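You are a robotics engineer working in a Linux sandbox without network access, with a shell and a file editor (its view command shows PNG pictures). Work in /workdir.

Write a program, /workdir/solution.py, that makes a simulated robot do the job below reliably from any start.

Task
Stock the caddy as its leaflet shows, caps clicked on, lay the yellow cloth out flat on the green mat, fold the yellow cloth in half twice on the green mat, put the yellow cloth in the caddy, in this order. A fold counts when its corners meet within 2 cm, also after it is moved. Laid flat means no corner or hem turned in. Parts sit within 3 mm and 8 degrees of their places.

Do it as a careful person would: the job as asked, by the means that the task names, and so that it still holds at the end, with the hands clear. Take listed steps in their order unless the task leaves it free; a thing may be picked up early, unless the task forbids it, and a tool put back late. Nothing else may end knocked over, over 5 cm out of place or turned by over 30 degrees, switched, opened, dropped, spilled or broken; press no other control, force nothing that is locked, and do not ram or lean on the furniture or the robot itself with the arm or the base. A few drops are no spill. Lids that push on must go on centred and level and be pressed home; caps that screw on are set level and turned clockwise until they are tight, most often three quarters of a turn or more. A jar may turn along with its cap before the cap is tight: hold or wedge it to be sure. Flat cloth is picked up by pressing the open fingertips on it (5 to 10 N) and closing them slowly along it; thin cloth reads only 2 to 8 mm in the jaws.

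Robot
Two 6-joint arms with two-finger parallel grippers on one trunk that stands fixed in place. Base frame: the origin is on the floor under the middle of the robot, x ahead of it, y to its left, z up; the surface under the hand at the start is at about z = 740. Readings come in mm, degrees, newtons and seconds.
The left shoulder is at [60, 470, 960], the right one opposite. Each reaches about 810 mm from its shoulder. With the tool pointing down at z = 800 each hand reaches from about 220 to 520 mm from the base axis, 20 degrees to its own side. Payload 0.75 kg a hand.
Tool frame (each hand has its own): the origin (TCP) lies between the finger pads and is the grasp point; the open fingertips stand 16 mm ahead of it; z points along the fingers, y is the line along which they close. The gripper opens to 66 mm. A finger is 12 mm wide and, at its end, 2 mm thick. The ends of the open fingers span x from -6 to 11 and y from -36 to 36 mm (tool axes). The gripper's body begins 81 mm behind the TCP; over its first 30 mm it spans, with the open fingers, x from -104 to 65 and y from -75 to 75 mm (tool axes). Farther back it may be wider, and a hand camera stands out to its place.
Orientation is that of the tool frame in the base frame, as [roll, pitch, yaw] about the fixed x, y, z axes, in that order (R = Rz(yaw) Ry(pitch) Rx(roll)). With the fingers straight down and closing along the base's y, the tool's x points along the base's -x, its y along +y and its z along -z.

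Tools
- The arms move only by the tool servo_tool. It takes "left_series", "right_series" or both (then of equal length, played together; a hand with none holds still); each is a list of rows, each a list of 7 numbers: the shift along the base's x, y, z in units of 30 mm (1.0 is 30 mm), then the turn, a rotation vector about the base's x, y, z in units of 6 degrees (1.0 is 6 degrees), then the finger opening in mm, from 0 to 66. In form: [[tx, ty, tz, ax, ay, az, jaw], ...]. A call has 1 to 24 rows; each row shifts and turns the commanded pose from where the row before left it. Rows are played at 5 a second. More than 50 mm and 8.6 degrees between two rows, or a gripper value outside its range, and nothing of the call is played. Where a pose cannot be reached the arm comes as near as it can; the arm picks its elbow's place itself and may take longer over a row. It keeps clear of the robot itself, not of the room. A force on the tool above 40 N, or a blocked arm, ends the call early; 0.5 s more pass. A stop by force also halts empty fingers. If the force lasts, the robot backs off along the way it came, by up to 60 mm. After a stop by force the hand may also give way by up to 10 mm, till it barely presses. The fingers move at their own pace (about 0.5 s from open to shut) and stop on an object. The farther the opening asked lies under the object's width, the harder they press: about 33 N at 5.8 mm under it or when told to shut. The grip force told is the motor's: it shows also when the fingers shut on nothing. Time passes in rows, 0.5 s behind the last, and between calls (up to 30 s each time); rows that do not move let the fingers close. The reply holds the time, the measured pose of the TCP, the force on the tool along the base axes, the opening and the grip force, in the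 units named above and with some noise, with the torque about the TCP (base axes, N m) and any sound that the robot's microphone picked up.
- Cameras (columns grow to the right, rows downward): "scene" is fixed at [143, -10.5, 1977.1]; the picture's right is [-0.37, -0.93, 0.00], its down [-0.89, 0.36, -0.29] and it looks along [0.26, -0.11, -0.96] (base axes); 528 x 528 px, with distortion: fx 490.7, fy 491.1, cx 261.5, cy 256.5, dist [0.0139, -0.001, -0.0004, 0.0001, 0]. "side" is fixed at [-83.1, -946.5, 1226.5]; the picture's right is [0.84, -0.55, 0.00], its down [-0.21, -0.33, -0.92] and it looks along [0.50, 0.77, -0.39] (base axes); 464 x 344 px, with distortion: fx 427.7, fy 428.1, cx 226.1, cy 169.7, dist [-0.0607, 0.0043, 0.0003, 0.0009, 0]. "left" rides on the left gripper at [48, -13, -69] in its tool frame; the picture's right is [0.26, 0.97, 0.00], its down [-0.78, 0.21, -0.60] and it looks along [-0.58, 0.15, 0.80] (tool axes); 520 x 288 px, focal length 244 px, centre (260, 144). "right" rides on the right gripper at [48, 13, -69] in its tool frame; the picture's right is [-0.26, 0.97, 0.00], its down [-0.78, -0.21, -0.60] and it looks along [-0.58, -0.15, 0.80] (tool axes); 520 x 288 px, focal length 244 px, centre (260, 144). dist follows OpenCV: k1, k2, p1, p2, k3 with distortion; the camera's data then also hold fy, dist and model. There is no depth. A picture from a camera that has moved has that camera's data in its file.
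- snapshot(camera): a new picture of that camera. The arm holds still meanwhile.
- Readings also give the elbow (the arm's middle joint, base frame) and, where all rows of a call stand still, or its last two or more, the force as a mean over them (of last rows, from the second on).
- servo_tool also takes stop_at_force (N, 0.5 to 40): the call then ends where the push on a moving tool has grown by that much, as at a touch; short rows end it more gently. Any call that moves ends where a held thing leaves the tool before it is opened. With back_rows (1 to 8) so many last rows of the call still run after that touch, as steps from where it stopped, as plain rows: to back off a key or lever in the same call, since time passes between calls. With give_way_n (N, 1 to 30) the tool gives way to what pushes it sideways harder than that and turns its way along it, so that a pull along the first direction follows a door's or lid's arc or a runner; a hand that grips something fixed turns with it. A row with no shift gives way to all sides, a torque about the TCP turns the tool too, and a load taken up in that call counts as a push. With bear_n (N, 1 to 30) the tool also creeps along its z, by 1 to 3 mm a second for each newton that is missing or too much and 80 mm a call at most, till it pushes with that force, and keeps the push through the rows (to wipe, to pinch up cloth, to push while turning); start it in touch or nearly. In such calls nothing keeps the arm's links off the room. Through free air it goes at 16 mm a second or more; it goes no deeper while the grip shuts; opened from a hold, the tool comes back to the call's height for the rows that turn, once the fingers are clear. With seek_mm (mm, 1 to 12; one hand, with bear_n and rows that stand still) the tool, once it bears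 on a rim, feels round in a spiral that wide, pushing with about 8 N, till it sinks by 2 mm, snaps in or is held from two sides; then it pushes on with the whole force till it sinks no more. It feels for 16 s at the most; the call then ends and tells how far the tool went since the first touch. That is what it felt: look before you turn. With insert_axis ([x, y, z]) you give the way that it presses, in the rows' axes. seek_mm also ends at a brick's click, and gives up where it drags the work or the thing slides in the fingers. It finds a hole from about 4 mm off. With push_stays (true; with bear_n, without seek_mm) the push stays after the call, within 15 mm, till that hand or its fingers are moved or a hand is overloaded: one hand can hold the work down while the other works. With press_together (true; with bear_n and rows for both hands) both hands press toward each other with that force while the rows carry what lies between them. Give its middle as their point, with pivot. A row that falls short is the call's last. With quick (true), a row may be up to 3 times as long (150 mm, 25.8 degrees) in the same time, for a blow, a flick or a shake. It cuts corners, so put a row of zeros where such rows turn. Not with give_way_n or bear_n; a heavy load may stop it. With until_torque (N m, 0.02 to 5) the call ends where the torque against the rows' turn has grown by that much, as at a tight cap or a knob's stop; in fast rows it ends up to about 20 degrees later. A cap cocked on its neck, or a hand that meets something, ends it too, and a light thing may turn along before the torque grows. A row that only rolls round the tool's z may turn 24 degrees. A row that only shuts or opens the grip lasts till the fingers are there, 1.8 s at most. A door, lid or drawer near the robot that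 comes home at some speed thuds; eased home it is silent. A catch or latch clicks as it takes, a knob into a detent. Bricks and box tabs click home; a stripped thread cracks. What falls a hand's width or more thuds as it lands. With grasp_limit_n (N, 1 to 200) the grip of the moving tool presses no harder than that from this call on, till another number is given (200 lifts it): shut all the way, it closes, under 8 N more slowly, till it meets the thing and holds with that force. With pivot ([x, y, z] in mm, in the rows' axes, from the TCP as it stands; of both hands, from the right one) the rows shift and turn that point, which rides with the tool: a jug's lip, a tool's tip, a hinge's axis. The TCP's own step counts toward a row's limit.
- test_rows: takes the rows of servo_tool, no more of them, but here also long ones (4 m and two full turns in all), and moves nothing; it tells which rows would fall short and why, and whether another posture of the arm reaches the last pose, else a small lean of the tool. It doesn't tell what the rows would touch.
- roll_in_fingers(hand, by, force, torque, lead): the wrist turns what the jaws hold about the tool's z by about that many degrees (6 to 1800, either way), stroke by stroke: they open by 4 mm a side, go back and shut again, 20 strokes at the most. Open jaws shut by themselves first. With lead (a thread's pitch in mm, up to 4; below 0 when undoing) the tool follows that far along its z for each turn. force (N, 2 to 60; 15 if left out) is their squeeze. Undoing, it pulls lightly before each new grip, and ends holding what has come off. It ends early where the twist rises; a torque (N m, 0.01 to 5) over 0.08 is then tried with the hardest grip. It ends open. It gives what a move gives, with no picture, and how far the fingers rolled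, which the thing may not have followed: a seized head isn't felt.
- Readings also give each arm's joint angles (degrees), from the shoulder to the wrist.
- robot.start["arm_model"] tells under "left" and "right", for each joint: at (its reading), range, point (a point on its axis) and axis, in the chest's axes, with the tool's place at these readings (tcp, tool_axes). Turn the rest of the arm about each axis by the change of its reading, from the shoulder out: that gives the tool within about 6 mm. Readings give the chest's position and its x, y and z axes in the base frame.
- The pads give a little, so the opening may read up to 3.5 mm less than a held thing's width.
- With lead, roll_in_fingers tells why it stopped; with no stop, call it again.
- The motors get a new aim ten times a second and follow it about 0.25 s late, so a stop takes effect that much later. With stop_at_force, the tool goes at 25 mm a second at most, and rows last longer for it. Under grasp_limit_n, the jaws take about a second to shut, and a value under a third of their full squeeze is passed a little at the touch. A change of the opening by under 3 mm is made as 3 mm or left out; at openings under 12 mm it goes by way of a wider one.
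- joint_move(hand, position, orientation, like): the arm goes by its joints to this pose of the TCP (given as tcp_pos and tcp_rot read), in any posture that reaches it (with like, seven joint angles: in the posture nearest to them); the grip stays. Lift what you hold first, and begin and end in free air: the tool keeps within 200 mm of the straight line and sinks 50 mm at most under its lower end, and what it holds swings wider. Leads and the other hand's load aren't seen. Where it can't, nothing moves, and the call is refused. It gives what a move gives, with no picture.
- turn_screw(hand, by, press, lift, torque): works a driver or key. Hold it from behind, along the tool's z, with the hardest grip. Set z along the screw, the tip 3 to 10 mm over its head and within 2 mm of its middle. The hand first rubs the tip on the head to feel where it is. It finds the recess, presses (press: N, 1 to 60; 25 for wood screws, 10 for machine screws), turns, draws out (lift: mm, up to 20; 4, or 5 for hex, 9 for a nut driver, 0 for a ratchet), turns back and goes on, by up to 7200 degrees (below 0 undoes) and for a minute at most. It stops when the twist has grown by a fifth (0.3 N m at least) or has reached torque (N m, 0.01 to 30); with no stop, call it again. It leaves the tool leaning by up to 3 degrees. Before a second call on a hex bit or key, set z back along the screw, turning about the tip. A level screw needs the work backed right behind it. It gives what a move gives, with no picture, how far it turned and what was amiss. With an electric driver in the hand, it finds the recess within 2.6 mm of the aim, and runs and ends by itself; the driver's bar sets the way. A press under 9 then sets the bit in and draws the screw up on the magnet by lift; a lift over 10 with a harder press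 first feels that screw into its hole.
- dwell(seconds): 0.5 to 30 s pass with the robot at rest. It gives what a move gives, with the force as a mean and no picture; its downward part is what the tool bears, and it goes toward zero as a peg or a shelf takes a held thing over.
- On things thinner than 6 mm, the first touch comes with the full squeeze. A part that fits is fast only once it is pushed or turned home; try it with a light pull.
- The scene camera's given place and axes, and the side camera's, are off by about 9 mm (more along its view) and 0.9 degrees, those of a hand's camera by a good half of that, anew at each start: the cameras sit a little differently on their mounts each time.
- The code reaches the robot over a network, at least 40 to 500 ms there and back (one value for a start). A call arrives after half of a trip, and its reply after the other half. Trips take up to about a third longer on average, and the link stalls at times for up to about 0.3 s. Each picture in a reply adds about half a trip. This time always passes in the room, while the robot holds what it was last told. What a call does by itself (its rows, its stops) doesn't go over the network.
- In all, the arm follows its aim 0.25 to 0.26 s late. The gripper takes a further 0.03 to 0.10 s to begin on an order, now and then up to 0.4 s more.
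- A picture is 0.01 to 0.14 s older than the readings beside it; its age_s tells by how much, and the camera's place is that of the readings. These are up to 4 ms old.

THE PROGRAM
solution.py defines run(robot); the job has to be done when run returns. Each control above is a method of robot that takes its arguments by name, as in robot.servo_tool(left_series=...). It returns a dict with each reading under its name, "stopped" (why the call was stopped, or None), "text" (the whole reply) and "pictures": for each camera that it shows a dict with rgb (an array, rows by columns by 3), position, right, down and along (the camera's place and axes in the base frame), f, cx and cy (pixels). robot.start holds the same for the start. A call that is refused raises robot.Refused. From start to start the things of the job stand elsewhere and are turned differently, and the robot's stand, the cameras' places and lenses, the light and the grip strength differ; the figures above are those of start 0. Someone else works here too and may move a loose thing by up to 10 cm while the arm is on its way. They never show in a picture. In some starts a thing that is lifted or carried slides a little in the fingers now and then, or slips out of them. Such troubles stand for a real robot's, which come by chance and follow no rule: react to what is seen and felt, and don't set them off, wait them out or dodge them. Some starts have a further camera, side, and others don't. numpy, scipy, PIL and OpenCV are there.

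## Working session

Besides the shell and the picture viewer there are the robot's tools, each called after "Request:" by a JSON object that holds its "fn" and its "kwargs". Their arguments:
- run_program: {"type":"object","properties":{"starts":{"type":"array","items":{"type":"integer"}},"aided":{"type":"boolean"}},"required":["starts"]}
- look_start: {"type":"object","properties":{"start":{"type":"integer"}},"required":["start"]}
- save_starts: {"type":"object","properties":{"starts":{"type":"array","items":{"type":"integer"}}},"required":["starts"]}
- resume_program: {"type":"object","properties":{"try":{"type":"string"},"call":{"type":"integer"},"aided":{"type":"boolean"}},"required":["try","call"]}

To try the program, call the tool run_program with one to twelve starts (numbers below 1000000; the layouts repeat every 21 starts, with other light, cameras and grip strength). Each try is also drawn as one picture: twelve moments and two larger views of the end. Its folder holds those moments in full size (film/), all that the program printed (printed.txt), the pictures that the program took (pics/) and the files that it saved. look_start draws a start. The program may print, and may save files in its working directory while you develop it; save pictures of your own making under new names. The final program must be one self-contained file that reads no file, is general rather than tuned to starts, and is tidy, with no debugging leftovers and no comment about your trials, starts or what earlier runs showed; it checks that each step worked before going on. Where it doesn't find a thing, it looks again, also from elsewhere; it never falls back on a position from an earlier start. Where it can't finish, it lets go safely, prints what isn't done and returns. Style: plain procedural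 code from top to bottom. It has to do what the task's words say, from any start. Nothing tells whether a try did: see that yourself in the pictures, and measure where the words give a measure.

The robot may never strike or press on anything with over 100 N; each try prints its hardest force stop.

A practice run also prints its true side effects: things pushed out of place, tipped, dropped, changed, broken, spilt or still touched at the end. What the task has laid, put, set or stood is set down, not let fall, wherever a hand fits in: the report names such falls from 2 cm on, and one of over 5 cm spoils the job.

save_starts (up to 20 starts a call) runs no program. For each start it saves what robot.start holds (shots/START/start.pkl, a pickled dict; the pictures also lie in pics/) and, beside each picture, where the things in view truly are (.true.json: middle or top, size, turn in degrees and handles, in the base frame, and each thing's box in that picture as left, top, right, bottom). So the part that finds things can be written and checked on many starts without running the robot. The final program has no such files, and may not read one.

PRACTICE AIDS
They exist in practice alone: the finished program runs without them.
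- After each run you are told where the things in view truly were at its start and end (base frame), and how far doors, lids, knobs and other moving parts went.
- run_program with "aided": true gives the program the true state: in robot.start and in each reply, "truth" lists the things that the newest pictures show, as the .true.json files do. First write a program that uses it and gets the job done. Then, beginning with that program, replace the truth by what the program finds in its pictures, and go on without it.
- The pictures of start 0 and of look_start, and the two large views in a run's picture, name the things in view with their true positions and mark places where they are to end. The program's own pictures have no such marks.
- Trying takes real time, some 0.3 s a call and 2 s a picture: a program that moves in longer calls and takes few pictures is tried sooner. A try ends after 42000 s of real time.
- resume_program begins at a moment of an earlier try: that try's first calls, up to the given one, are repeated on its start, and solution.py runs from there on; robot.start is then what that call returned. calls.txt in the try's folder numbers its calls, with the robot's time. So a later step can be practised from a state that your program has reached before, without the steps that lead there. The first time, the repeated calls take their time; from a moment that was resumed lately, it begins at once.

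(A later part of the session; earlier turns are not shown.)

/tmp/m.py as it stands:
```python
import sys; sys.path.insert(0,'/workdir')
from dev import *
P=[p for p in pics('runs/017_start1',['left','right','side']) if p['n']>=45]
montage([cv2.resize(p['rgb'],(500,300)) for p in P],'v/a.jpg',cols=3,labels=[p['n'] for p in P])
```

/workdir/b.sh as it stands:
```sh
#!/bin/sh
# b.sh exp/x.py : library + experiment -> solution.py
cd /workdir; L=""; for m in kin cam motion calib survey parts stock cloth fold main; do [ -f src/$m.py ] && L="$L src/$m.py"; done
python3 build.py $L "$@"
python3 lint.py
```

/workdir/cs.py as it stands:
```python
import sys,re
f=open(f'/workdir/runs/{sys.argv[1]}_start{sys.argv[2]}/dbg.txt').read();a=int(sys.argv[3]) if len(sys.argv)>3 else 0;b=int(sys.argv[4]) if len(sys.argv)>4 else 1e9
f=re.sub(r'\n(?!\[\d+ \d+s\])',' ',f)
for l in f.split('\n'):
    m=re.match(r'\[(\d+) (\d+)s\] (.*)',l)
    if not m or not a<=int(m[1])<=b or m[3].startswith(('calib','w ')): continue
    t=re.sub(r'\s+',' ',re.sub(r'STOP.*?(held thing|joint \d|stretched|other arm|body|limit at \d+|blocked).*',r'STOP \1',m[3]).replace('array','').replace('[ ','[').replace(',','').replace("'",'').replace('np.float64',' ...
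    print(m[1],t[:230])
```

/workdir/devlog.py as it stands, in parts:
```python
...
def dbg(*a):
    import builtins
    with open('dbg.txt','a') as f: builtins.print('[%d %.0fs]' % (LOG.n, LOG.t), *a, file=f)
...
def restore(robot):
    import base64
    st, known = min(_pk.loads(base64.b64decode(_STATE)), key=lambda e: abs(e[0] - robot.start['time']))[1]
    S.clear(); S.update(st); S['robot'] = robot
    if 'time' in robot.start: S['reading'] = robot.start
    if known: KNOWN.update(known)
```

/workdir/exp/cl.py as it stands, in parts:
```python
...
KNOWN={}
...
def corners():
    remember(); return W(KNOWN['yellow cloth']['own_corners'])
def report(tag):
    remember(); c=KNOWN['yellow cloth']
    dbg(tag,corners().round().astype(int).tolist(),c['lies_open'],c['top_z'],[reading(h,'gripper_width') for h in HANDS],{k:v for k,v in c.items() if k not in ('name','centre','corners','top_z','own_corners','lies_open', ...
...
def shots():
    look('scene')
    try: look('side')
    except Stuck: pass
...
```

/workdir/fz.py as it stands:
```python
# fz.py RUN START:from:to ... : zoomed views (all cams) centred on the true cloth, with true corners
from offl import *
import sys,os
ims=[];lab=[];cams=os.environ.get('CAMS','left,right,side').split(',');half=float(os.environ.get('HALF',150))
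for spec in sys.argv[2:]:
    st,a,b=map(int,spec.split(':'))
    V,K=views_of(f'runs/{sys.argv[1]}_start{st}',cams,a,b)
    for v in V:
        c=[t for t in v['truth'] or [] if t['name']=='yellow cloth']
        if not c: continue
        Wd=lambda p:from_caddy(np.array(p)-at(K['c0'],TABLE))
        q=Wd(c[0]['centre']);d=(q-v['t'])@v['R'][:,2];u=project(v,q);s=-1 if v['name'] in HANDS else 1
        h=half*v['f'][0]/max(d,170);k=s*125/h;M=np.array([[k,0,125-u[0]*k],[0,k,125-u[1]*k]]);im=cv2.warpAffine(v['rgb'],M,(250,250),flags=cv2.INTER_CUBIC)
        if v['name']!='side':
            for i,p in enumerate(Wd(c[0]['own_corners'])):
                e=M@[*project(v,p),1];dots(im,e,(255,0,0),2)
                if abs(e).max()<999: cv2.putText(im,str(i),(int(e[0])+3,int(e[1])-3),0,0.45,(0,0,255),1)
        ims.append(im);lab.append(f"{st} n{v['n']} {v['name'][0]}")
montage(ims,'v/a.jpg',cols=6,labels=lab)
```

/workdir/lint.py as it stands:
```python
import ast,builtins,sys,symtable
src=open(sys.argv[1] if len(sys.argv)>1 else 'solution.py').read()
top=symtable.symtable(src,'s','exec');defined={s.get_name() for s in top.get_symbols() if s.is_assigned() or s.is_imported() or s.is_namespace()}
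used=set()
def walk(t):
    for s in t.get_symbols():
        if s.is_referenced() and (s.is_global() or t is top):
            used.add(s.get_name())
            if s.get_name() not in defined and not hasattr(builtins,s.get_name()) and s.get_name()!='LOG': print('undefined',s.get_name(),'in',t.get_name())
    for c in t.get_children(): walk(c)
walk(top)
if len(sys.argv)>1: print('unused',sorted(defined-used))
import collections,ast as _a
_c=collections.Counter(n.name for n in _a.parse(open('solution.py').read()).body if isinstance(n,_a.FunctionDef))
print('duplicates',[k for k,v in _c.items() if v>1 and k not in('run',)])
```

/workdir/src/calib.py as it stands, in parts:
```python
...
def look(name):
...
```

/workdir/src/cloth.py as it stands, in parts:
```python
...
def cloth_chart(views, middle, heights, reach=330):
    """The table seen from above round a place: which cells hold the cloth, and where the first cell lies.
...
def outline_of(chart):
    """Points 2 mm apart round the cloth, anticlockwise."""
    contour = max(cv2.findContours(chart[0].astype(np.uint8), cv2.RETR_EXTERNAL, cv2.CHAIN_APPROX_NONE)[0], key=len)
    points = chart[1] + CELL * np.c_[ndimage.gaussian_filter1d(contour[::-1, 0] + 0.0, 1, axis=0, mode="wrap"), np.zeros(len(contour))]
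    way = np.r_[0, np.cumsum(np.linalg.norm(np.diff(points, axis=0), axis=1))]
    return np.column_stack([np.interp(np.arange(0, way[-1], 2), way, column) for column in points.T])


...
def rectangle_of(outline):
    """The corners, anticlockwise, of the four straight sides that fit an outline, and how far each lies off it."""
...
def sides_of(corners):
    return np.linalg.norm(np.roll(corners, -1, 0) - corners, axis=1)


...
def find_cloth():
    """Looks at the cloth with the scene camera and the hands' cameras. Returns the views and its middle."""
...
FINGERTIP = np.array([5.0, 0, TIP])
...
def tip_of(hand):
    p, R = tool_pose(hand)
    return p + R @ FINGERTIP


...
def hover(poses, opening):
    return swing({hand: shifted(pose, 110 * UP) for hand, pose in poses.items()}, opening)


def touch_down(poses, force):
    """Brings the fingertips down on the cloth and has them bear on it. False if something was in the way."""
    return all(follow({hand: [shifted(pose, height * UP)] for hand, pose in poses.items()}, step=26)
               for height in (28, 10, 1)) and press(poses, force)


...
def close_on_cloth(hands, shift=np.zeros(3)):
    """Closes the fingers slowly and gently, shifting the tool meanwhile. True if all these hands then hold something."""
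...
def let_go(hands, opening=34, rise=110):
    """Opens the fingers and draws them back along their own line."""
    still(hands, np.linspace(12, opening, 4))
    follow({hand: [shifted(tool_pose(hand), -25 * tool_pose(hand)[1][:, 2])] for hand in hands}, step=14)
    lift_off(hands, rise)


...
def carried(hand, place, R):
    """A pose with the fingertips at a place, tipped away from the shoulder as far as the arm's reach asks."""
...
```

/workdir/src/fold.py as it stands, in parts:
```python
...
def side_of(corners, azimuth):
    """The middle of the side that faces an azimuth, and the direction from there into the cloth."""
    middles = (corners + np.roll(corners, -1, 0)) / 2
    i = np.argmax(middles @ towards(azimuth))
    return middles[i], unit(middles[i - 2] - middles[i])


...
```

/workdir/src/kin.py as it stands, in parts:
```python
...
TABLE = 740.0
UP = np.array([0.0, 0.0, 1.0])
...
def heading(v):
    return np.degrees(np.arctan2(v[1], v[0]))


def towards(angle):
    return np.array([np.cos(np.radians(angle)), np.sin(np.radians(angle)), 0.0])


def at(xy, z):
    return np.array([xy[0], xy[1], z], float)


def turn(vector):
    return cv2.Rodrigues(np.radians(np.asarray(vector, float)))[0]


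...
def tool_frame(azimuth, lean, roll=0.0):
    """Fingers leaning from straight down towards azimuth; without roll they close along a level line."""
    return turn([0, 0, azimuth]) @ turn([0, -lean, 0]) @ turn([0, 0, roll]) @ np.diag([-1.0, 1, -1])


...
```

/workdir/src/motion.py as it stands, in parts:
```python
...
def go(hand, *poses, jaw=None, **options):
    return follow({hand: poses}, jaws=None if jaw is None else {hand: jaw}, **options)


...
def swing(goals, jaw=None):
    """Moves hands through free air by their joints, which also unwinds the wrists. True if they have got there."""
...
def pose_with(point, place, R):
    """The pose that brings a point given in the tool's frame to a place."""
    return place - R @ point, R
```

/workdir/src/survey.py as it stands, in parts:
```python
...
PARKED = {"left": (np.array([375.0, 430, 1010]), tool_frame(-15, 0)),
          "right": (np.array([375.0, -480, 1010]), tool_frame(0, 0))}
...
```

View /workdir/v/a.jpg

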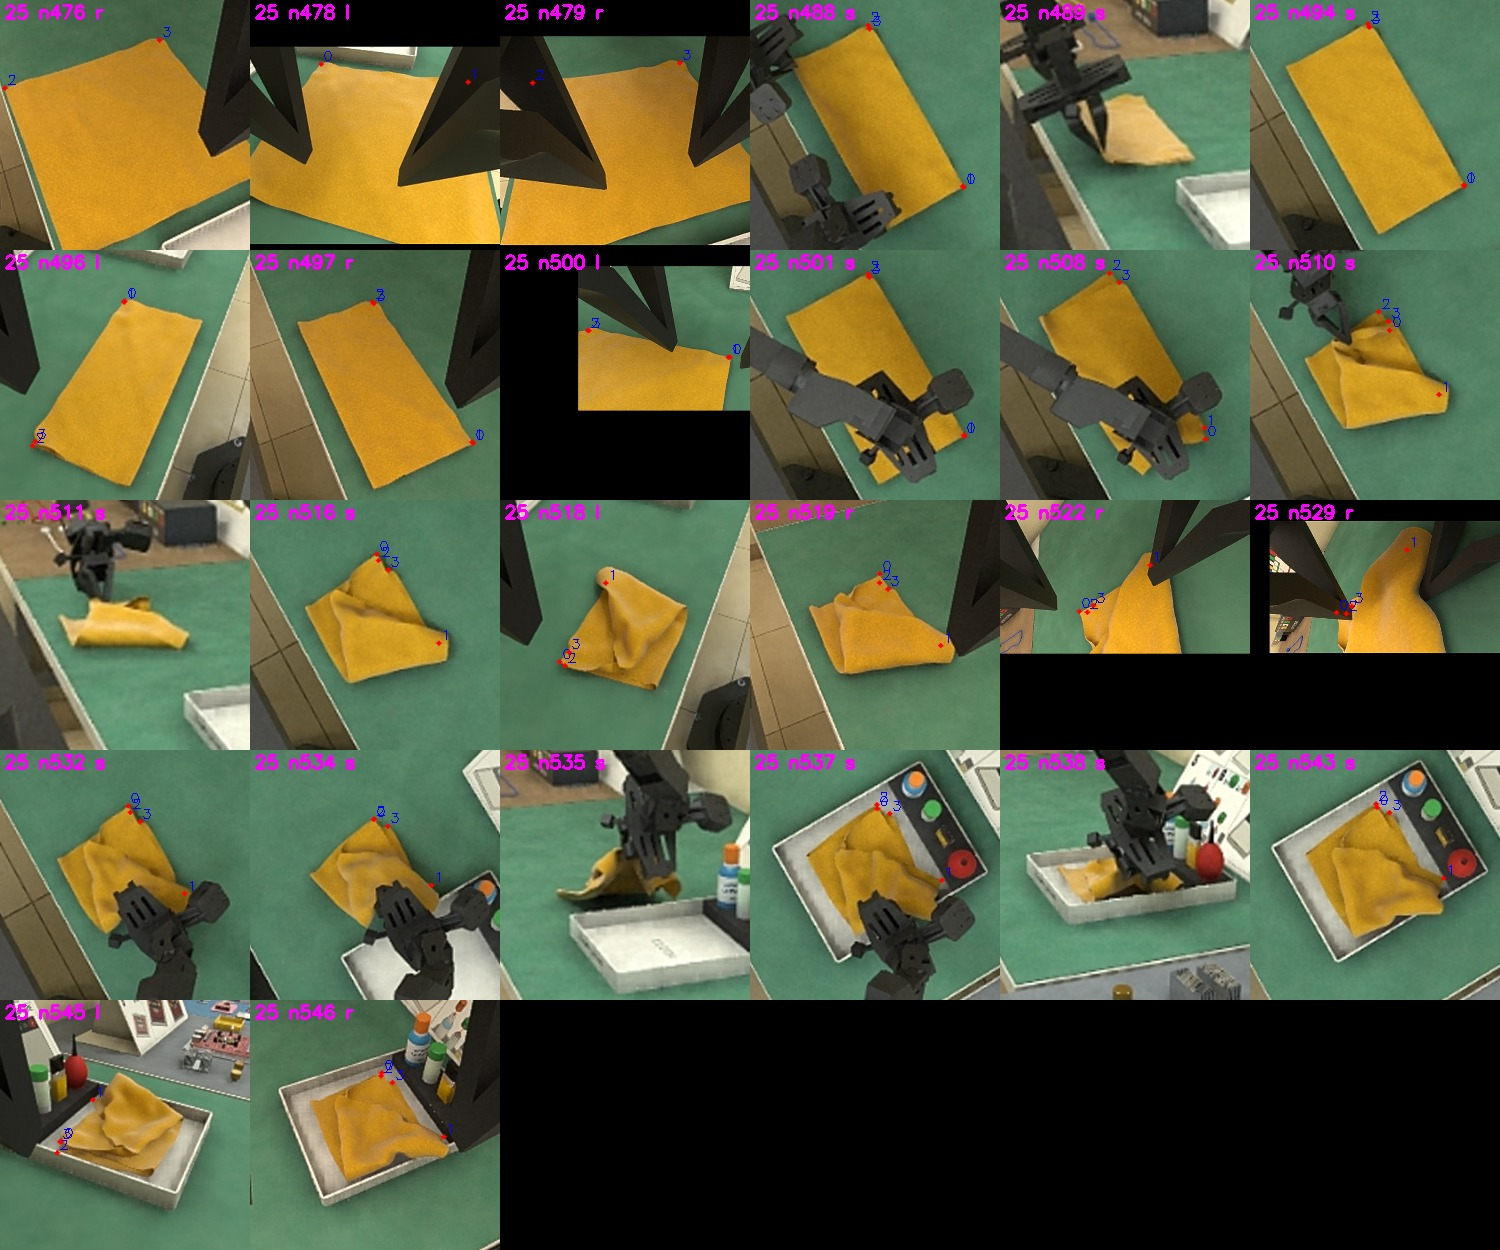

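```bash
cd /workdir && python3 cs.py 032 25 | grep -A34 -m1 FOLD1 | cut -c1-260; echo; python3 cs.py 032 41 | grep -A30 -m1 FOLD1 | cut -c1-260
```

```text
497 FOLD1 [[428 -30 742|428 -28 741|421 267 741|420 261 743]] 0.52 753.0 [65.5 65.5]
497 area 0 flaw 8.7 [149. 300. 151. 300.|[280.0 -33.0|429.0 -32.0|427.0 268.0|276.0 267.0]]
500 lost 0
507 pinch [(left ([360. -12. 742.1]) 5.7)]
508 pinched [[415 -43 741|422 -27 741|411 259 741|417 238 741]] 0.47 766.0 [5.7 65.5]
508 drawn -12.3 free 265.6 travel 242.2 lean 5 [5.6 20.4 0. ]
511 over [[412 210 783|430 97 741|411 259 741|417 238 741]] 0.28 785.0 [2.3 65.5]
511 tip [-7.8 -5.4 20.6]
519 FOLD2 [[413 263 758|430 97 742|411 259 741|417 238 741]] 0.29 779.0 [65.8 65.5]
519 area 0 flaw 13.8 [171. 210. 141. 134.|[279.0 106.0|443.0 60.0|412.0 267.0|274.0 240.0]]
519 scoop 0 5.478659956583709 517.6525443221527 105.29267111110576
522 lost 0
528 scooped [3.5 21.6 -0.2]
531 pinch [(right ([343.9 136.2 757.2]) 5.7)]
532 caddy [4. 4. 0.] 0.88
535 hang [[512 9 749|535 -129 759|514 11 741|527 -10 741]] 0.23 849.0 [65.8 5.5]
538 laid [[533 -183 760|566 -325 745|537 -176 745|548 -198 745]] 0.28 808.0 [65.8 5.5]
538 tip [-28.7 -56.5 36.1]
546 FOLD2 [[533 -183 761|569 -325 745|536 -176 745|548 -198 745]] 0.3 793.0 [65.8 66.0]
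546 area 0 flaw 11.3 [155. 185. 142. 170.|[405.0 -354.0|560.0 -357.0|542.0 -173.0|400.0 -183.0]]
546 fold: AGAIN
551 see 0 [[533 -183 761|569 -325 745|536 -176 745|548 -198 745]] 0.3 793.0 [65.8 66.0]
551 area 0.32 flaw 8.1 [157. 188. 146. 171.]
559 pinch [(right ([480.8 -269.9 747.7]) 0.0)]
568 see 1 [[533 -183 760|569 -325 745|536 -176 745|548 -198 745]] 0.3 793.0 [65.8 65.5]
568 area 0.32 flaw 7.3 [158. 187. 146. 172.]
576 pinch [(right ([479.8 -269.2 746.1]) 0.0)]
585 see 2 [[531 -183 760|569 -325 745|534 -176 745|546 -199 745]] 0.3 793.0 [65.8 65.8]
585 area 0.32 flaw 8.0 [162. 187. 145. 173.]
593 pinch [(right ([477.3 -271.7 746. ]) 0.0)]
602 see 3 [[530 -183 760|569 -324 745|534 -175 745|546 -199 745]] 0.3 793.0 [65.8 65.5]
602 area 0.32 flaw 8.0 [163. 188. 145. 172.]
610 pinch [(right ([474.9 -271.6 745.2]) 3.4)]
622 see 4 [[411 33 748|488 -48 741|483 -121 741|445 -16 748]] 0.24 800.0 [65.8 66.0]
622 area 0.24 flaw 30.5 [145. 171. 152. 132.]

432 FOLD1 [[429 266 741|435 -20 741|435 -23 744|433 269 753]] 0.51 753.0 [65.9 65.6]
432 area 0 flaw 6.2 [150. 295. 153. 302.|[288.0 -28.0|438.0 -24.0|437.0 271.0|284.0 273.0]]
435 lost 0
442 pinch [(left ([366.7 -1.1 740.7]) 3.8)]
443 pinched [[425 265 741|425 -23 741|420 -32 755|430 256 750]] 0.47 763.0 [3.8 65.6]
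443 drawn -9.5 free 262.0 travel 234.9 lean 0 [3.8 25.2 0. ]
446 over [[425 265 741|419 213 781|426 231 768|430 257 750]] 0.24 800.0 [3.8 65.6]
446 tip [-5. -9.8 26.3]
454 FOLD2 [[426 265 741|417 280 747|422 314 749|432 261 745]] 0.28 762.0 [65.9 65.6]
454 area 0 flaw 5.4 [153. 173. 141. 153.|[285.0 168.0|439.0 174.0|420.0 346.0|281.0 321.0]]
454 scoop -24 213.4961469373199 562.2702425131482 165.3918988590891
457 lost 0
462 STOP limit at 40
463 STOP joint 2
463 scooped [7.5 11.7 4.2]
466 pinch [(right ([367.2 206.2 761.4]) 3.2)]
467 caddy [4. 4. 0.] 0.88
470 hang [[525 -81 741|519 -54 757|521 -26 756|520 -85 746]] 0.21 831.0 [65.9 3.5]
473 laid [[555 -275 745|557 -173 759|552 -165 770|535 -269 748]] 0.3 791.0 [65.9 3.2]
473 tip [-26.4 -55.8 36.1]
481 FOLD2 [[556 -273 745|557 -173 759|552 -165 770|535 -268 748]] 0.31 782.0 [65.9 65.9]
481 area 0 flaw 12.9 [147. 214. 149. 197.|[400.0 -351.0|545.0 -369.0|559.0 -156.0|410.0 -155.0]]
481 fold: AGAIN
486 see 0 [[556 -273 745|557 -173 759|552 -165 770|535 -268 748]] 0.31 782.0 [65.9 65.9]
486 area 0.36 flaw 12.1 [150. 206. 151. 198.]
494 pinch [(right ([483.8 -265.4 749.2]) 5.7)]
506 see 1 [[437 -5 782|389 10 744|416 6 741|422 -6 797]] 0.14 808.0 [65.9 65.9]
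506 area 0.13 flaw 17.8 [90. 155. 75. 120.]
506 hem 260 None
506 grips [(left ([415. -19.]) -53)]
509 lost 0
```

```bash
cd /workdir && CAMS=left,right,side,scene HALF=170 python3 fz.py 032 41:428:481
```

```text
(no output)
```

View /workdir/v/a.jpg

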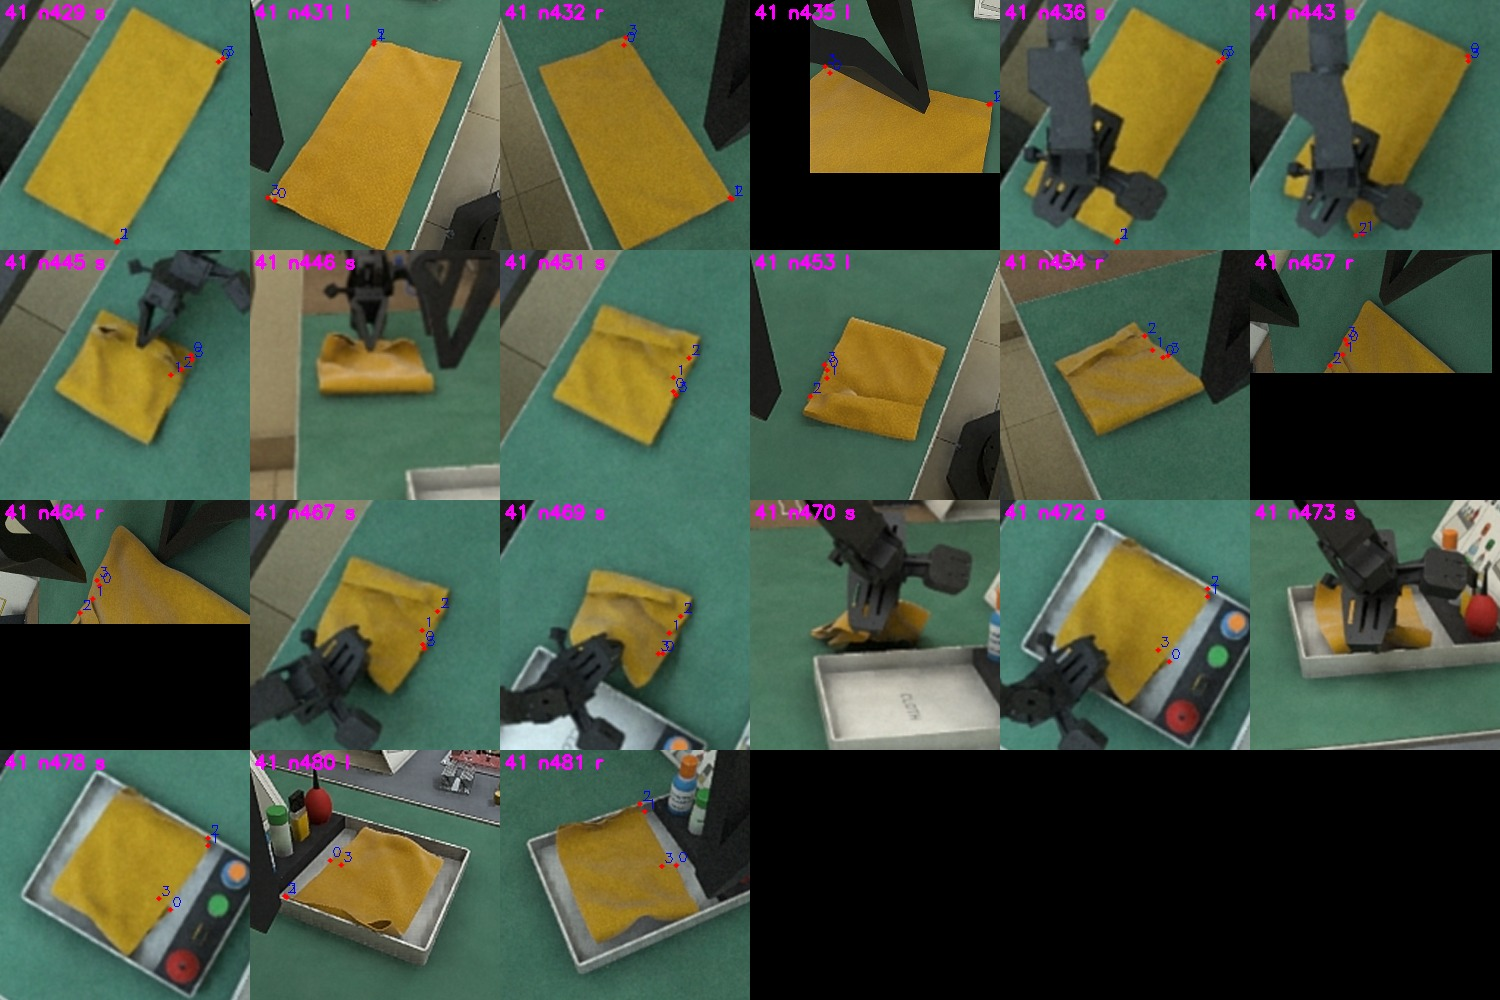

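```bash
cd /workdir
for r in 020 021 022 023 024 025 026 027 028 029 030 031; do for d in runs/${r}_start*; do s=${d##*start}; python3 cs.py $r $s 2>/dev/null | grep -E "FOLD|pinch|laid|END|over|hang" | awk -v t="$r/$s" '/FOLD1/{f=1} (f||t>"023"){print t, $0}' | cut -c1-170; done; done | head -120; ls exp; cat exp/f4.py
```

```text
021/1 277 FOLD1 [[447 -123 743|438 168 755|452 166 752|441 -121 753]] 0.52 756.0 [66.1 65.8]
021/1 286 pinch [(left ([1.1 0.2 1.5]) 7.3)]
021/1 298 FOLD2 [[321 -51 741|434 82 748|436 -67 746|436 -56 741]] 0.23 799.0 [65.8 65.8]
021/1 315 hang [[321 -51 741|434 82 748|437 -68 746|436 -56 741]] 0.23 799.0 [65.8 0.0]
021/1 318 laid [[321 -51 741|434 82 748|437 -68 746|436 -56 741]] 0.23 799.0 [65.8 0.0]
021/1 327 END [[321 -51 741|434 82 748|437 -68 746|436 -56 741]] 0.23 799.0 [65.8 66.1]
021/13 170 FOLD1 [[453 171 744|448 -117 741|457 -123 742|458 166 750]] 0.5 756.0 [65.8 65.8]
021/13 179 pinch [(left ([0. 0.1 -0.5]) 2.8)]
021/13 191 FOLD2 [[444 -120 743|434 -111 742|413 -58 741|440 -120 747]] 0.22 784.0 [65.8 65.8]
021/13 208 hang [[533 -328 782|533 -323 786|499 -288 798|539 -329 795]] 0.1 940.0 [65.8 3.1]
021/13 211 laid [[512 -351 751|505 -343 749|493 -292 745|509 -348 756]] 0.22 807.0 [65.8 3.1]
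021/13 219 END [[513 -351 751|505 -343 748|494 -292 745|509 -348 756]] 0.23 787.0 [65.8 66.1]
021/2 163 FOLD1 [[467 -77 743|456 210 758|458 222 745|461 -72 741]] 0.5 758.0 [66.0 66.0]
021/2 172 pinch [(left ([4.4 -0.3 0.7]) 3.1)]
021/2 184 FOLD2 [[435 -47 741|444 -47 767|421 133 755|408 -62 741]] 0.21 795.0 [65.7 66.0]
021/2 199 hang [[435 -47 741|444 -47 767|421 133 755|408 -62 741]] 0.21 795.0 [65.7 0.0]
021/2 202 laid [[435 -47 741|444 -47 767|421 133 755|408 -62 741]] 0.21 795.0 [65.7 0.0]
021/2 210 END [[435 -47 741|444 -47 767|421 133 755|408 -62 741]] 0.21 795.0 [65.7 66.0]
021/5 205 FOLD1 [[477 -138 746|463 146 751|475 146 742|463 -150 744]] 0.51 755.0 [66.1 65.5]
021/5 214 pinch [(left ([5.3 1.4 0.8]) 8.1)]
021/5 226 FOLD2 [[443 -131 741|490 94 741|466 -85 768|454 -96 742]] 0.26 787.0 [66.1 65.5]
021/5 243 hang [[535 -245 745|536 -216 748|549 -336 796|535 -298 761]] 0.14 934.0 [66.1 2.2]
021/5 246 laid [[534 -246 745|526 -196 760|488 -371 745|518 -309 745]] 0.25 803.0 [66.1 2.2]
021/5 254 END [[533 -246 745|526 -197 760|488 -371 745|517 -309 745]] 0.28 802.0 [66.1 66.1]
021/6 295 FOLD1 [[461 171 753|451 -114 747|430 -113 747|442 147 749]] 0.49 760.0 [66.0 65.8]
021/6 304 pinch [(left ([0.9 0.1 2.3]) 6.2)]
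021/6 316 FOLD2 [[442 -94 759|440 -72 742|387 -22 741|451 82 753]] 0.24 797.0 [66.0 65.8]
021/6 334 hang [[434 -96 803|441 -71 741|387 -23 741|455 80 754]] 0.21 839.0 [66.0 2.2]
021/6 337 laid [[436 -98 804|441 -71 741|387 -23 742|457 79 754]] 0.22 840.0 [66.0 2.2]
021/6 346 END [[433 -97 749|442 -70 741|387 -22 741|454 78 755]] 0.26 796.0 [66.0 66.0]
021/9 318 FOLD1 [[467 -123 747|469 167 749|461 170 749|463 -122 741]] 0.47 790.0 [66.1 66.1]
021/9 327 pinch [(left ([0.7 -0.7 1.6]) 3.8)]
021/9 339 FOLD2 [[452 -89 741|456 -99 750|510 102 741|430 -110 742]] 0.3 786.0 [65.8 66.1]
021/9 356 hang [[541 -305 783|542 -311 790|551 -229 745|470 -288 780]] 0.12 934.0 [65.8 5.2]
021/9 359 laid [[507 -301 759|523 -324 745|541 -230 752|449 -305 745]] 0.24 804.0 [65.8 5.2]
021/9 367 END [[508 -303 757|521 -328 745|541 -229 752|448 -305 745]] 0.28 786.0 [65.8 66.1]
022/13 118 FOLD1 [[445 -124 741|450 169 741|438 180 742|448 -116 742]] 0.51 754.0 [65.8 66.1]
022/13 127 pinch [(left ([424.1 15.2 740.3]) 3.8) (right ([322.5 22.9 740.3]) 0.0)|8.8 23.0]
022/13 135 FOLD2 [[443 -118 741|462 153 741|457 160 742|443 -115 743]] 0.46 759.0 [66.1 65.8]
022/13 143 pinch [(right ([334. 27.1 737.7]) 5.6)|19.3]
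022/13 149 hang [[556 -268 751|554 -180 758|555 -175 763|580 -272 767]] 0.15 922.0 [66.1 3.8]
022/13 152 laid [[550 -272 746|542 -180 747|533 -182 748|541 -269 757]] 0.25 793.0 [66.1 3.8]
022/13 160 END [[549 -275 746|542 -177 748|534 -180 748|540 -271 760]] 0.25 790.0 [66.1 66.1]
022/14 202 FOLD1 [[449 -128 742|447 164 741|451 166 742|451 -126 743]] 0.5 752.0 [65.5 65.5]
022/14 211 pinch [(left ([427.4 8.3 741.1]) 2.9) (right ([324.3 15.7 741.6]) 2.3)|12.1 12.5]
022/14 225 FOLD2 [[389 -1 745|343 83 741|442 81 741|470 -3 744]] 0.29 780.0 [65.8 66.1]
022/14 234 pinch [(right ([327.3 8.1 813.4]) 0.0)|17.3]
022/14 240 hang [[389 -1 745|343 83 741|442 81 741|470 -3 744]] 0.29 780.0 [65.8 0.0]
022/14 243 laid [[389 -1 745|343 83 741|442 81 741|470 -3 744]] 0.29 780.0 [65.8 0.0]
022/14 251 END [[389 -1 745|343 83 741|442 81 741|470 -3 744]] 0.29 780.0 [65.8 65.8]
022/19 222 FOLD1 [[469 -36 741|450 -104 776|627 -156 741|536 -13 767]] 0.23 806.0 [65.5 66.0]
022/19 231 pinch [(left ([433.5 8.1 742.7]) 2.2) (right ([330.2 13.5 744.2]) 1.9)|30.6 31.8]
022/19 245 FOLD2 [[469 -36 741|450 -104 776|627 -156 741|536 -13 767]] 0.23 806.0 [66.0 65.8]
022/19 257 pinch [(right ([386.2 -64.7 764.4]) 0.0)|26.2]
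022/19 263 hang [[469 -36 741|450 -104 776|627 -156 741|536 -13 767]] 0.23 806.0 [66.0 0.0]
022/19 266 laid [[469 -36 741|450 -104 776|627 -156 741|536 -13 767]] 0.23 806.0 [66.0 0.0]
022/19 274 END [[469 -36 741|450 -104 776|627 -156 741|536 -13 767]] 0.23 806.0 [66.0 66.0]
022/3 95 FOLD1 [[500 -131 741|496 155 744|510 167 741|506 -128 742]] 0.51 756.0 [65.5 65.5]
022/3 104 pinch [(left ([478.9 2.9 743.6]) 3.7) (right ([385.2 16.1 740.8]) 2.4)|13.8 16.2]
022/3 118 FOLD2 [[524 22 742|486 85 754|513 91 746|530 8 741]] 0.3 776.0 [65.8 66.0]
022/3 130 pinch [(right ([444.1 -40.2 759.4]) 3.6)|14.6]
022/3 136 hang [[594 -188 829|581 -151 772|595 -131 769|566 -235 810]] 0.1 923.0 [65.8 3.6]
022/3 139 laid [[605 -264 745|565 -188 745|599 -183 745|598 -287 745]] 0.27 796.0 [65.8 3.6]
022/3 147 END [[605 -264 746|561 -188 745|600 -183 745|599 -287 745]] 0.28 791.0 [65.8 65.8]
022/6 100 FOLD1 [[447 -130 741|451 161 741|452 167 742|450 -128 744]] 0.51 752.0 [65.5 65.5]
022/6 109 pinch [(left ([423.9 9.8 742.9]) 5.0) (right ([328.8 17.3 741.8]) 2.2)|10.1 14.5]
022/6 123 FOLD2 [[456 -53 741|465 16 744|475 20 741|445 -39 743]] 0.29 772.0 [65.8 66.0]
022/6 135 pinch [(right ([355.8 27.8 758.7]) 2.5)|13.5]
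022/6 141 hang [[575 -303 779|513 -186 745|509 -155 772|585 -309 784]] 0.16 926.0 [65.8 2.5]
022/6 144 laid [[502 -345 745|496 -195 745|499 -157 758|507 -346 746]] 0.28 795.0 [65.8 2.5]
022/6 152 END [[502 -345 745|497 -195 745|499 -157 757|507 -346 746]] 0.3 781.0 [65.8 65.5]
022/7 136 FOLD1 [[456 -126 741|453 -112 741|430 180 741|456 167 741]] 0.51 757.0 [65.6 66.0]
022/7 145 pinch [(left ([429.8 8.6 741.5]) 3.5) (right ([335. 15.8 740.4]) 2.0)|33.1 27.2]
022/7 159 FOLD2 [[487 -23 746|484 -25 746|418 106 741|441 87 741]] 0.32 773.0 [65.6 66.0]
022/7 171 pinch [(right ([402.2 -56.9 759.8]) 4.4)|11.5]
022/7 177 hang [[560 -201 864|556 -183 856|535 -172 745|531 -142 764]] 0.11 945.0 [65.6 3.7]
022/7 180 laid [[542 -328 745|546 -274 748|529 -184 745|525 -192 747]] 0.23 808.0 [65.6 3.7]
022/7 188 END [[542 -331 745|547 -270 746|529 -184 745|525 -187 747]] 0.26 785.0 [65.6 65.8]
023/3 5 FOLD1 [[500 -131 741|496 155 744|510 167 741|506 -128 742]] 0.51 756.0 [65.5 65.5]
024/6 5 FOLD1 [[449 -130 741|457 161 741|458 167 742|452 -128 744]] 0.51 752.0 [65.5 65.5]
025/3 5 FOLD1 [[500 -131 741|496 155 744|510 167 741|506 -128 742]] 0.51 756.0 [65.5 65.5]
025/3 12 pinch [(left ([480.1 2.6 743.4]) 3.9) (right ([379.6 19.1 741.1]) 2.2)]
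025/3 14 pinched [[485 -132 741|496 154 741|512 155 741|489 -129 742]] 0.44 761.0 [3.9 2.2]
025/3 31 FOLD2 [[545 85 741|495 174 741|506 171 743|545 71 741]] 0.3 768.0 [66.0 66.0]
025/3 43 pinch [(right ([449.9 43. 760.7]) 3.7)|13.6]
025/3 47 hang [[587 -208 832|555 -132 768|581 -122 778|575 -219 841]] 0.09 942.0 [66.0 3.7]
025/3 50 laid [[614 -259 745|546 -175 749|579 -180 749|595 -272 745]] 0.27 801.0 [66.0 3.7]
025/3 56 END [[614 -255 746|545 -174 749|578 -179 749|596 -268 745]] 0.3 782.0 [66.0 65.8]
026/6 5 FOLD1 [[449 -130 741|457 161 741|458 167 742|452 -128 744]] 0.51 752.0 [65.5 65.5]
026/6 16 pinch [(left ([429.6 -7.9 746.6]) 13.5) (right ([340.5 4.1 741.5]) 3.5)]
026/6 18 pinched [[441 -132 741|443 162 741|444 157 743|440 -129 743]] 0.47 756.0 [13.5 3.5]
026/6 35 FOLD2 [[362 107 741|409 151 741|413 164 742|368 98 742]] 0.26 780.0 [66.0 66.0]
026/6 47 pinch [(right ([379.2 56.1 757.5]) 2.0)|14.2]
026/6 51 hang [[454 -118 741|408 -103 744|580 -175 768|550 -192 758]] 0.15 909.0 [66.0 2.0]
026/6 54 laid [[464 -113 741|433 -94 753|570 -184 764|538 -201 745]] 0.28 802.0 [66.0 2.0]
026/6 60 END [[464 -114 741|434 -99 742|570 -184 764|538 -200 745]] 0.29 799.0 [66.0 66.0]
027/3 5 FOLD1 [[500 -131 741|496 155 744|510 167 741|506 -128 742]] 0.51 756.0 [65.5 65.5]
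027/3 13 pinch [(left ([378.3 18.8 744.3]) 2.2)|16.7]
027/3 13 pinched [[493 -132 741|485 148 747|491 158 747|490 -116 743]] 0.46 771.0 [2.2 65.5]
027/3 36 FOLD2 [[399 331 741|406 323 752|467 307 746|481 307 743]] 0.29 776.0 [66.0 65.5]
028/6 5 FOLD1 [[447 -130 741|451 161 741|452 167 742|450 -128 744]] 0.51 752.0 [65.5 65.5]
028/6 13 pinch [(left ([327. 17.4 743.9]) 2.8)|12.8]
028/6 13 pinched [[437 -131 741|441 164 741|438 164 745|436 -124 743]] 0.48 757.0 [2.8 65.5]
028/6 36 FOLD2 [[365 331 741|363 330 743|414 308 745|438 302 741]] 0.29 776.0 [66.0 65.5]
029/3 5 FOLD1 [[500 -131 741|496 155 744|510 167 741|506 -128 742]] 0.51 756.0 [65.5 65.5]
029/3 13 pinch [(left ([433.3 144.8 741. ]) 3.6)|14.0]
029/3 13 pinched [[499 -121 741|490 166 741|483 177 744|505 -115 742]] 0.49 767.0 [3.6 65.5]
029/3 24 over [[487 157 741|481 214 755|499 197 760|493 165 742]] 0.28 777.0 [3.1 65.5]
029/3 36 FOLD2 [[487 157 741|492 213 746|500 195 743|493 165 742]] 0.28 762.0 [66.0 65.5]
030/6 5 FOLD1 [[447 -130 741|451 161 741|452 167 742|450 -128 744]] 0.51 752.0 [65.5 65.5]
030/6 13 pinch [(left ([381.4 145.9 742.1]) 4.8)|12.8]
030/6 13 pinched [[444 -128 741|442 164 741|443 178 745|449 -115 743]] 0.48 763.0 [4.8 65.5]
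030/6 18 hang [[398 337 741|329 494 842|430 468 1014|424 410 742]] 0.16 1027.0 [2.2 65.5]
030/6 24 over [[398 337 741|325 279 744|423 342 754|433 355 741]] 0.28 798.0 [2.2 65.5]
030/6 35 FOLD2 [[398 337 741|324 278 745|442 333 754|433 355 741]] 0.29 772.0 [66.0 65.5]
c1.py
c2.py
c3.py
c4.py
c5.py
c6.py
c7.py
c8.py
c9.py
cf.py
cl.py
cloth_021.py
cloth_022.py
e1.py
e2.py
e3.py
e4.py
e5.py
e6.py
e7.py
f2.py
f3.py
f4.py
f5.py
fold_021.py
fold_022.py
g1.py
g2.py
lib0.py
tab.py
tr.py
def tp(place, tilt): return carried('left', place, turn([tilt, 0, 0]) @ tool_frame(0, 0))
def take_end(cs):
    edge, inward = side_of(cs, 90)
    pose = tip_pose(edge + 19 * inward, heading(inward) + 90, 0)
    swing({'right': PARKED['right']}); hover({'left': pose}, PINCH_OPENING); pinch({'left': pose}); report('pinched'); shots()
    return at(tip_of('left'), TABLE)
Y = towards(90)
def far_end():
    c = corners(); return c[np.argsort(c[:, 2])[:2]].mean(0)
def direct(cs):
    p = take_end(cs); q = p + 280 * Y
    go('left', tp(p + 20 * Y + 14 * UP, 0), tp(q + 14 * UP, 0), step=24); shots(); report('pulled')
    arc = [tp(q - s * 202 * Y + z * UP, t) for s, z, t in ((.08, 40, 10), (.28, 72, 25), (.5, 80, 40), (.72, 66, 50), (.9, 38, 50), (1, 18, 50))]
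    go('left', *arc[:3], step=18); shots(); report('mid')
    go('left', *arc[3:], step=18); shots(); report('over')
    still(['left'], [8, 14, 14]); shots(); report('open')
    go('left', shifted(tool_pose('left'), -55 * Y), step=12); shots(); report('swept'); lift_off(['left'])
def option_a(cs):
    p = take_end(cs); e = at([p[0], 120], TABLE)
    go('left', tp(p + 100 * UP, 0), tp(p + 60 * Y + 275 * UP, 0), tp(e + 300 * Y + 275 * UP, 0), step=26); shots(); report('hang')
    go('left', *[tp(e + b * Y + z * UP, 0) for b, z in ((290, 245), (200, 215), (90, 150), (0, 100))], step=22); shots(); report('half')
    f = at(far_end(), TABLE); f[0] = p[0]
    go('left', *[tp(f - b * Y + z * UP, t) for b, z, t in ((120, 88, 0), (75, 62, -10), (32, 42, -20))], step=16); shots(); report('over')
    go('left', tp(f - 44 * Y + 18 * UP, -20), step=10); shots(); report('down')
    let_go(['left'])
def run(robot):
    restore(robot); n = KNOWN['start']
    cs, views = see('FOLD1', (6,))
    {3: direct, 6: option_a}[n](cs)
    cs, views = see('FOLD2', (10,))
```

```bash
cd /workdir && cat exp/f5.py; cat build.py; cat devlog.py; grep -n "def tool_frame" -A8 src/kin.py; grep -n "def strain" -A22 src/*.py | head -50; grep -n "^def look" -A25 src/cam.py
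```

```text
def stroke(hand, a, by, force, lean=0, jaw=0):
    az = radial(hand, a); l = max(lean, stance(hand, [a, a + by], az)[1]); pose = tip_pose(a, az, l)
    swing({hand: shifted(pose, 40 * UP)}, jaw); touch_down({hand: pose}, force); t0 = tip_of(hand); c0 = corners()
    follow({hand: [shifted(tool_pose(hand), by)]}, step=8, push=-force * UP)
    t1 = tip_of(hand); lift_off([hand], 40)
    dbg(hand, force, l, 'tip z', round(t0[2] - TABLE, 1), 'moved', (t1 - t0).round(), 'corners', (corners() - c0).round().astype(int).tolist())
def run(robot):
    restore(robot); X, Y = towards(0), towards(90)
    report('start'); c = corners(); hover({'right': tip_pose(at(c[0], TABLE), 40, 0), 'left': PARKED['left']}, 0)
    for force, by in ((2, 14 * X), (4, -14 * X), (7, 14 * X), (12, -14 * X), (4, 14 * Y), (7, -14 * Y)):
        c = corners(); stroke('right', at((c[0] + c[3]) / 2, TABLE) - 45 * X + 40 * Y, by, force)
    swing({'right': PARKED['right']}); c = corners(); hover({'left': tip_pose(at(c[1], TABLE), -40, 0)}, 0)
    for force, by in ((2, 14 * X), (4, -14 * X), (7, 14 * X), (4, 80 * X)):
        c = corners(); stroke('left', at((c[1] + c[2]) / 2, TABLE) - 40 * X - 40 * Y, by, force)
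    see('end')
import sys,pickle,base64
args=sys.argv[1:];extra=''
if '--resume' in args:
    i=args.index('--resume');rest=args[i+1:];args=args[:i];sts=[]
    for run,n in zip(rest[::2],map(int,rest[1::2])):
        with open(f'/workdir/runs/{run}/state.pkl','rb') as f:
            while True:
                try: k,v=pickle.load(f)
                except EOFError: break
                if k<=n: st=v
        sts.append((float([l for l in open(f'/workdir/runs/{run}/calls.txt') if l.split()[0]==str(n)][0].split()[1]),st))
    extra=f'\n_STATE={base64.b64encode(pickle.dumps(sts))!r}\n'
s=''.join(open(f).read()+'\n' for f in args)+extra+open('/workdir/devlog.py').read()
compile(s,'solution.py','exec')
open('/workdir/solution.py','w').write(s)

# ---- dev logging (not part of the final program)
import pickle as _pk
class _Log:
    def __init__(s, r):
        s._r = r; s.Refused = r.Refused; s.start = r.start; s.n = 0; s.truth = r.start.get('truth'); s.t = 0
        s._g = open('state.pkl', 'wb'); s._f = open('log.pkl', 'wb'); s._w('start', {}, r.start)
    def _w(s, name, kw, rep):
        _pk.dump((s.n, name, kw, rep), s._f); s._f.flush()
    def __getattr__(s, name):
        f = getattr(s._r, name)
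        def g(**kw):
            rep = f(**kw); s.n += 1
            if rep.get('truth'): s.truth = rep['truth']
            s.t = rep.get('time', s.t)
            s._w(name, kw, rep)
            _pk.dump((s.n, ({k: v for k, v in S.items() if k not in ('robot', 'fingers', 'FIT', 'views', 'slacks')}, globals().get('KNOWN'))), s._g); s._g.flush()
            return rep
        return g
_run = run
def run(robot):
    import builtins
    lg = _Log(robot)
    globals()['LOG'] = lg
    globals()['print'] = lambda *a, **k: builtins.print('[%d %.0fs]' % (lg.n, lg.t), *a, flush=True, **k)
    np.set_printoptions(precision=1, suppress=True, linewidth=200)
    _run(lg)
def dbg(*a):
    import builtins
    with open('dbg.txt','a') as f: builtins.print('[%d %.0fs]' % (LOG.n, LOG.t), *a, file=f)
def true(name):
    for t in LOG.truth or []:
        if name in t['name']: return t
def restore(robot):
    import base64
    st, known = min(_pk.loads(base64.b64decode(_STATE)), key=lambda e: abs(e[0] - robot.start['time']))[1]
    S.clear(); S.update(st); S['robot'] = robot
    if 'time' in robot.start: S['reading'] = robot.start
    if known: KNOWN.update(known)
55:def tool_frame(azimuth, lean, roll=0.0):
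56-    """Fingers leaning from straight down towards azimuth; without roll they close along a level line."""
57-    return turn([0, 0, azimuth]) @ turn([0, -lean, 0]) @ turn([0, 0, roll]) @ np.diag([-1.0, 1, -1])
58-
59-
60-def chain(hand, q):
61-    """Axes of the six joints, a point on each, and the tool's pose."""
62-    R = turn([0, 0, q[0]])
63-    axes = [UP, R[:, 1], R[:, 1]]
src/stock.py:51:def strain(hand, pose):
src/stock.py-52-    """How awkward a pose is for an arm: 0 when easy, over 100 when out of the question."""
src/stock.py-53-    q, span = joints_at(hand, pose), wrist_span(hand, pose)
src/stock.py-54-    return (200 * (not within_limits(hand, q) or span > 594) + max(0, span - 560) / 4 + max(0, 30 - abs(q[4]))
src/stock.py-55-            + max(0, abs(q[3]) - 40) / 4 + max(0, abs(q[5]) - 110) / 4)
src/stock.py-56-
src/stock.py-57-
src/stock.py-58-def would_reach(hand, poses):
src/stock.py-59-    last, rows = tool_pose(hand), []
src/stock.py-60-    for pose in poses:
src/stock.py-61-        rows.append([*((pose[0] - last[0]) / 30).tolist(), *(turn_vector(pose[1] @ last[1].T) / 6).tolist(), OPEN])
src/stock.py-62-        last = pose
src/stock.py-63-    return not any("fall short" in key for key in call("test_rows", **{hand + "_series": rows}))
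src/stock.py-64-
src/stock.py-65-
src/stock.py-66-def grip_pose(name, foot, azimuth, lean):
src/stock.py-67-    return pose_with(PAD, foot + GRIP_HEIGHT[name] * UP, tool_frame(azimuth, lean))
src/stock.py-68-
src/stock.py-69-
src/stock.py-70-def grip_cost(name, foot, azimuth, lean, opening, rise):
src/stock.py-71-    pose = grip_pose(name, foot, azimuth, lean)
src/stock.py-72-    points = np.vstack(gripper_pieces(opening)) @ pose[1].T + pose[0]
src/stock.py-73-    to_heap = np.linalg.norm(points[points[:, 2] < TABLE + 35, None, :2] - S["heap"][:, :2], axis=2)
```

```bash
cd /workdir && cat > exp/f6.py <<'E'
def see(tag, heights=(6,)):
    views, middle = find_cloth()
    cs, flaw = rectangle_of(outline_of(cloth_chart(views, middle, heights)))
    report(tag); dbg('  flaw', round(flaw, 1), sides_of(cs).round(), cs[:, :2].round().tolist())
    return cs, views
def take_end(cs, down, asym, opening=50, inside=44):
    end, inward = side_of(cs, 90)
    R = turn(down * np.cross(inward, UP)) @ tool_frame(heading(inward) + 90, 0)
    pose = pose_with(FINGERTIP, end + (inside - opening / 2) * inward + opening / 2 * np.sin(np.radians(down)) * UP, R)
    swing({'right': PARKED['right']}); hover({'left': pose}, opening); touch_down({'left': pose}, 7); look('left'); dbg('down', tip_of('left') - end)
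    close_on_cloth(['left'], asym * inward); report('pinched'); dbg('tip', tip_of('left') - end); look('left'); shots()
    return at(tip_of('left'), TABLE), -inward
def low_end():
    c = corners(); return at(c[np.argsort(c[:, 2])[:2]].mean(0), TABLE)
def fold_a(cs, down, asym, **kw):
    p, out = take_end(cs, down, asym, **kw); Y = towards(90); R = tool_frame(0, 0)
    tp = lambda place: carried('left', place, R)
    b = at([p[0], 270], TABLE)
    go('left', tp(p + 70 * UP), tp(b + 290 * UP), step=26); shots(); report('hang')
    go('left', *[tp(b - y * Y + z * UP) for y, z in ((5, 250), (65, 205), (190, 90))], step=22); shots(); look('left'); report('half'); dbg('tip', tip_of('left'))
    f = low_end(); f[0] = p[0]
    go('left', *[tp(f - y * Y + z * UP) for y, z in ((130, 75), (75, 50), (34, 24))], step=14); shots(); look('left'); report('over'); dbg('tip', tip_of('left'))
    let_go(['left'])
def run(robot):
    restore(robot); n = KNOWN['start']
    cs = {3: [[353, -130], [503, -130], [503, 160], [353, 160]], 6: [[301, -130], [449, -130], [452, 164], [303, 164]]}[n]
    cs, views = see('FOLD1')
    fold_a(cs, 6, 24)
    see('FOLD2', (10,))
E
./b.sh exp/cl.py exp/f6.py --resume 022_start6 96 022_start3 91
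```

```text
undefined TAB in quick_prepare
duplicates ['release']
```

Request:
{"fn": "resume_program", "kwargs": {"try": "022_start6", "call": 96, "aided": true}}

```text
start 6: the program ran to its end; ended at 199 s after 36 calls; force stops 1, the hardest at 40 N; side effects: none; picture: runs/033_start6/film.png
truly, at the start (base frame, mm): blue spray bottle middle [288.0, -202.0, 793.0], turned -95.0 degrees; swab tube middle [374.0, -412.0, 781.0], turned -82.0 degrees; yellow dusting brush middle [292.0, -328.0, 785.0], turned -67.0 degrees; red air puffer middle [394.0, -41.0, 796.0], turned -152.0 degrees; orange spray cap middle [329.0, -424.0, 752.0], turned -143.0 degrees; green swab lid middle [361.0, -104.0, 748.0], turned 57.0 degrees; yellow cloth middle [506.0, 65.0, 756.0], its own corners [[463.0, 108.0, 741.0], [424.0, 38.0, 754.0], [586.0, -8.0, 741.0], [534.0, 128.0, 742.0]], 29% lying open; green mat top [574.0, 15.0, 740.0], turned -90.0 degrees; caddy top [471.0, -260.0, 744.0], turned -90.0 degrees; white cleaning caddy middle [500.0, -260.0, 754.0], turned -90.0 degrees; caddy leaflet middle [764.0, -210.0, 873.0], turned -95.0 degrees
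truly, at the end (base frame, mm): blue spray bottle middle [288.0, -202.0, 793.0], turned -95.0 degrees; swab tube middle [374.0, -412.0, 781.0], turned -82.0 degrees; yellow dusting brush middle [292.0, -328.0, 785.0], turned -67.0 degrees; red air puffer middle [486.0, -543.0, 763.0], turned 168.0 degrees; orange spray cap middle [329.0, -424.0, 752.0], turned -143.0 degrees; green swab lid middle [416.0, -446.0, 748.0], turned 160.0 degrees; yellow cloth middle [355.0, 193.0, 752.0], its own corners [[387.0, 173.0, 741.0], [371.0, 238.0, 761.0], [440.0, 118.0, 751.0], [416.0, 236.0, 742.0]], 28% lying open; green mat top [574.0, 15.0, 740.0], turned -90.0 degrees; caddy top [471.0, -260.0, 744.0], turned -90.0 degrees
```

```bash
cd /workdir; python3 cs.py 033 6 | cut -c1-220; CAMS=left,side,scene HALF=190 python3 fz.py 033 6:1:100
```

```text
5 FOLD1 [[447 -130 741|451 161 741|452 167 742|450 -128 744]] 0.51 752.0 [65.5 65.5]
5 flaw 5.5 [145. 300. 149. 301.|[306.0 -131.0|451.0 -131.0|455.0 169.0|306.0 171.0]]
12 down [-0.2 -17.8 2.9]
13 STOP limit at 40
14 pinch [(left ([383.8 159.8 742.7]) 10.0)]
14 pinched [[439 -125 741|451 162 741|446 169 745|447 -104 743]] 0.47 765.0 [10.0 65.5]
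14 tip [3.5 -10.1 2.7]
20 hang [[378 178 741|311 322 844|436 272 983|410 243 745]] 0.15 1032.0 [2.0 65.5]
24 half [[378 178 741|363 242 763|419 62 780|406 242 742]] 0.26 833.0 [2.0 65.5]
24 tip [380.4 83.1 829.9]
28 over [[378 178 741|361 243 762|433 133 757|406 241 742]] 0.28 797.0 [2.0 65.5]
28 tip [380.7 176. 761.6]
36 FOLD2 [[378 178 741|361 243 761|432 124 751|406 242 742]] 0.28 799.0 [66.0 65.5]
36 flaw 19.0 [92. 179. 179. 211.|[329.0 90.0|420.0 104.0|426.0 283.0|246.0 284.0]]
```

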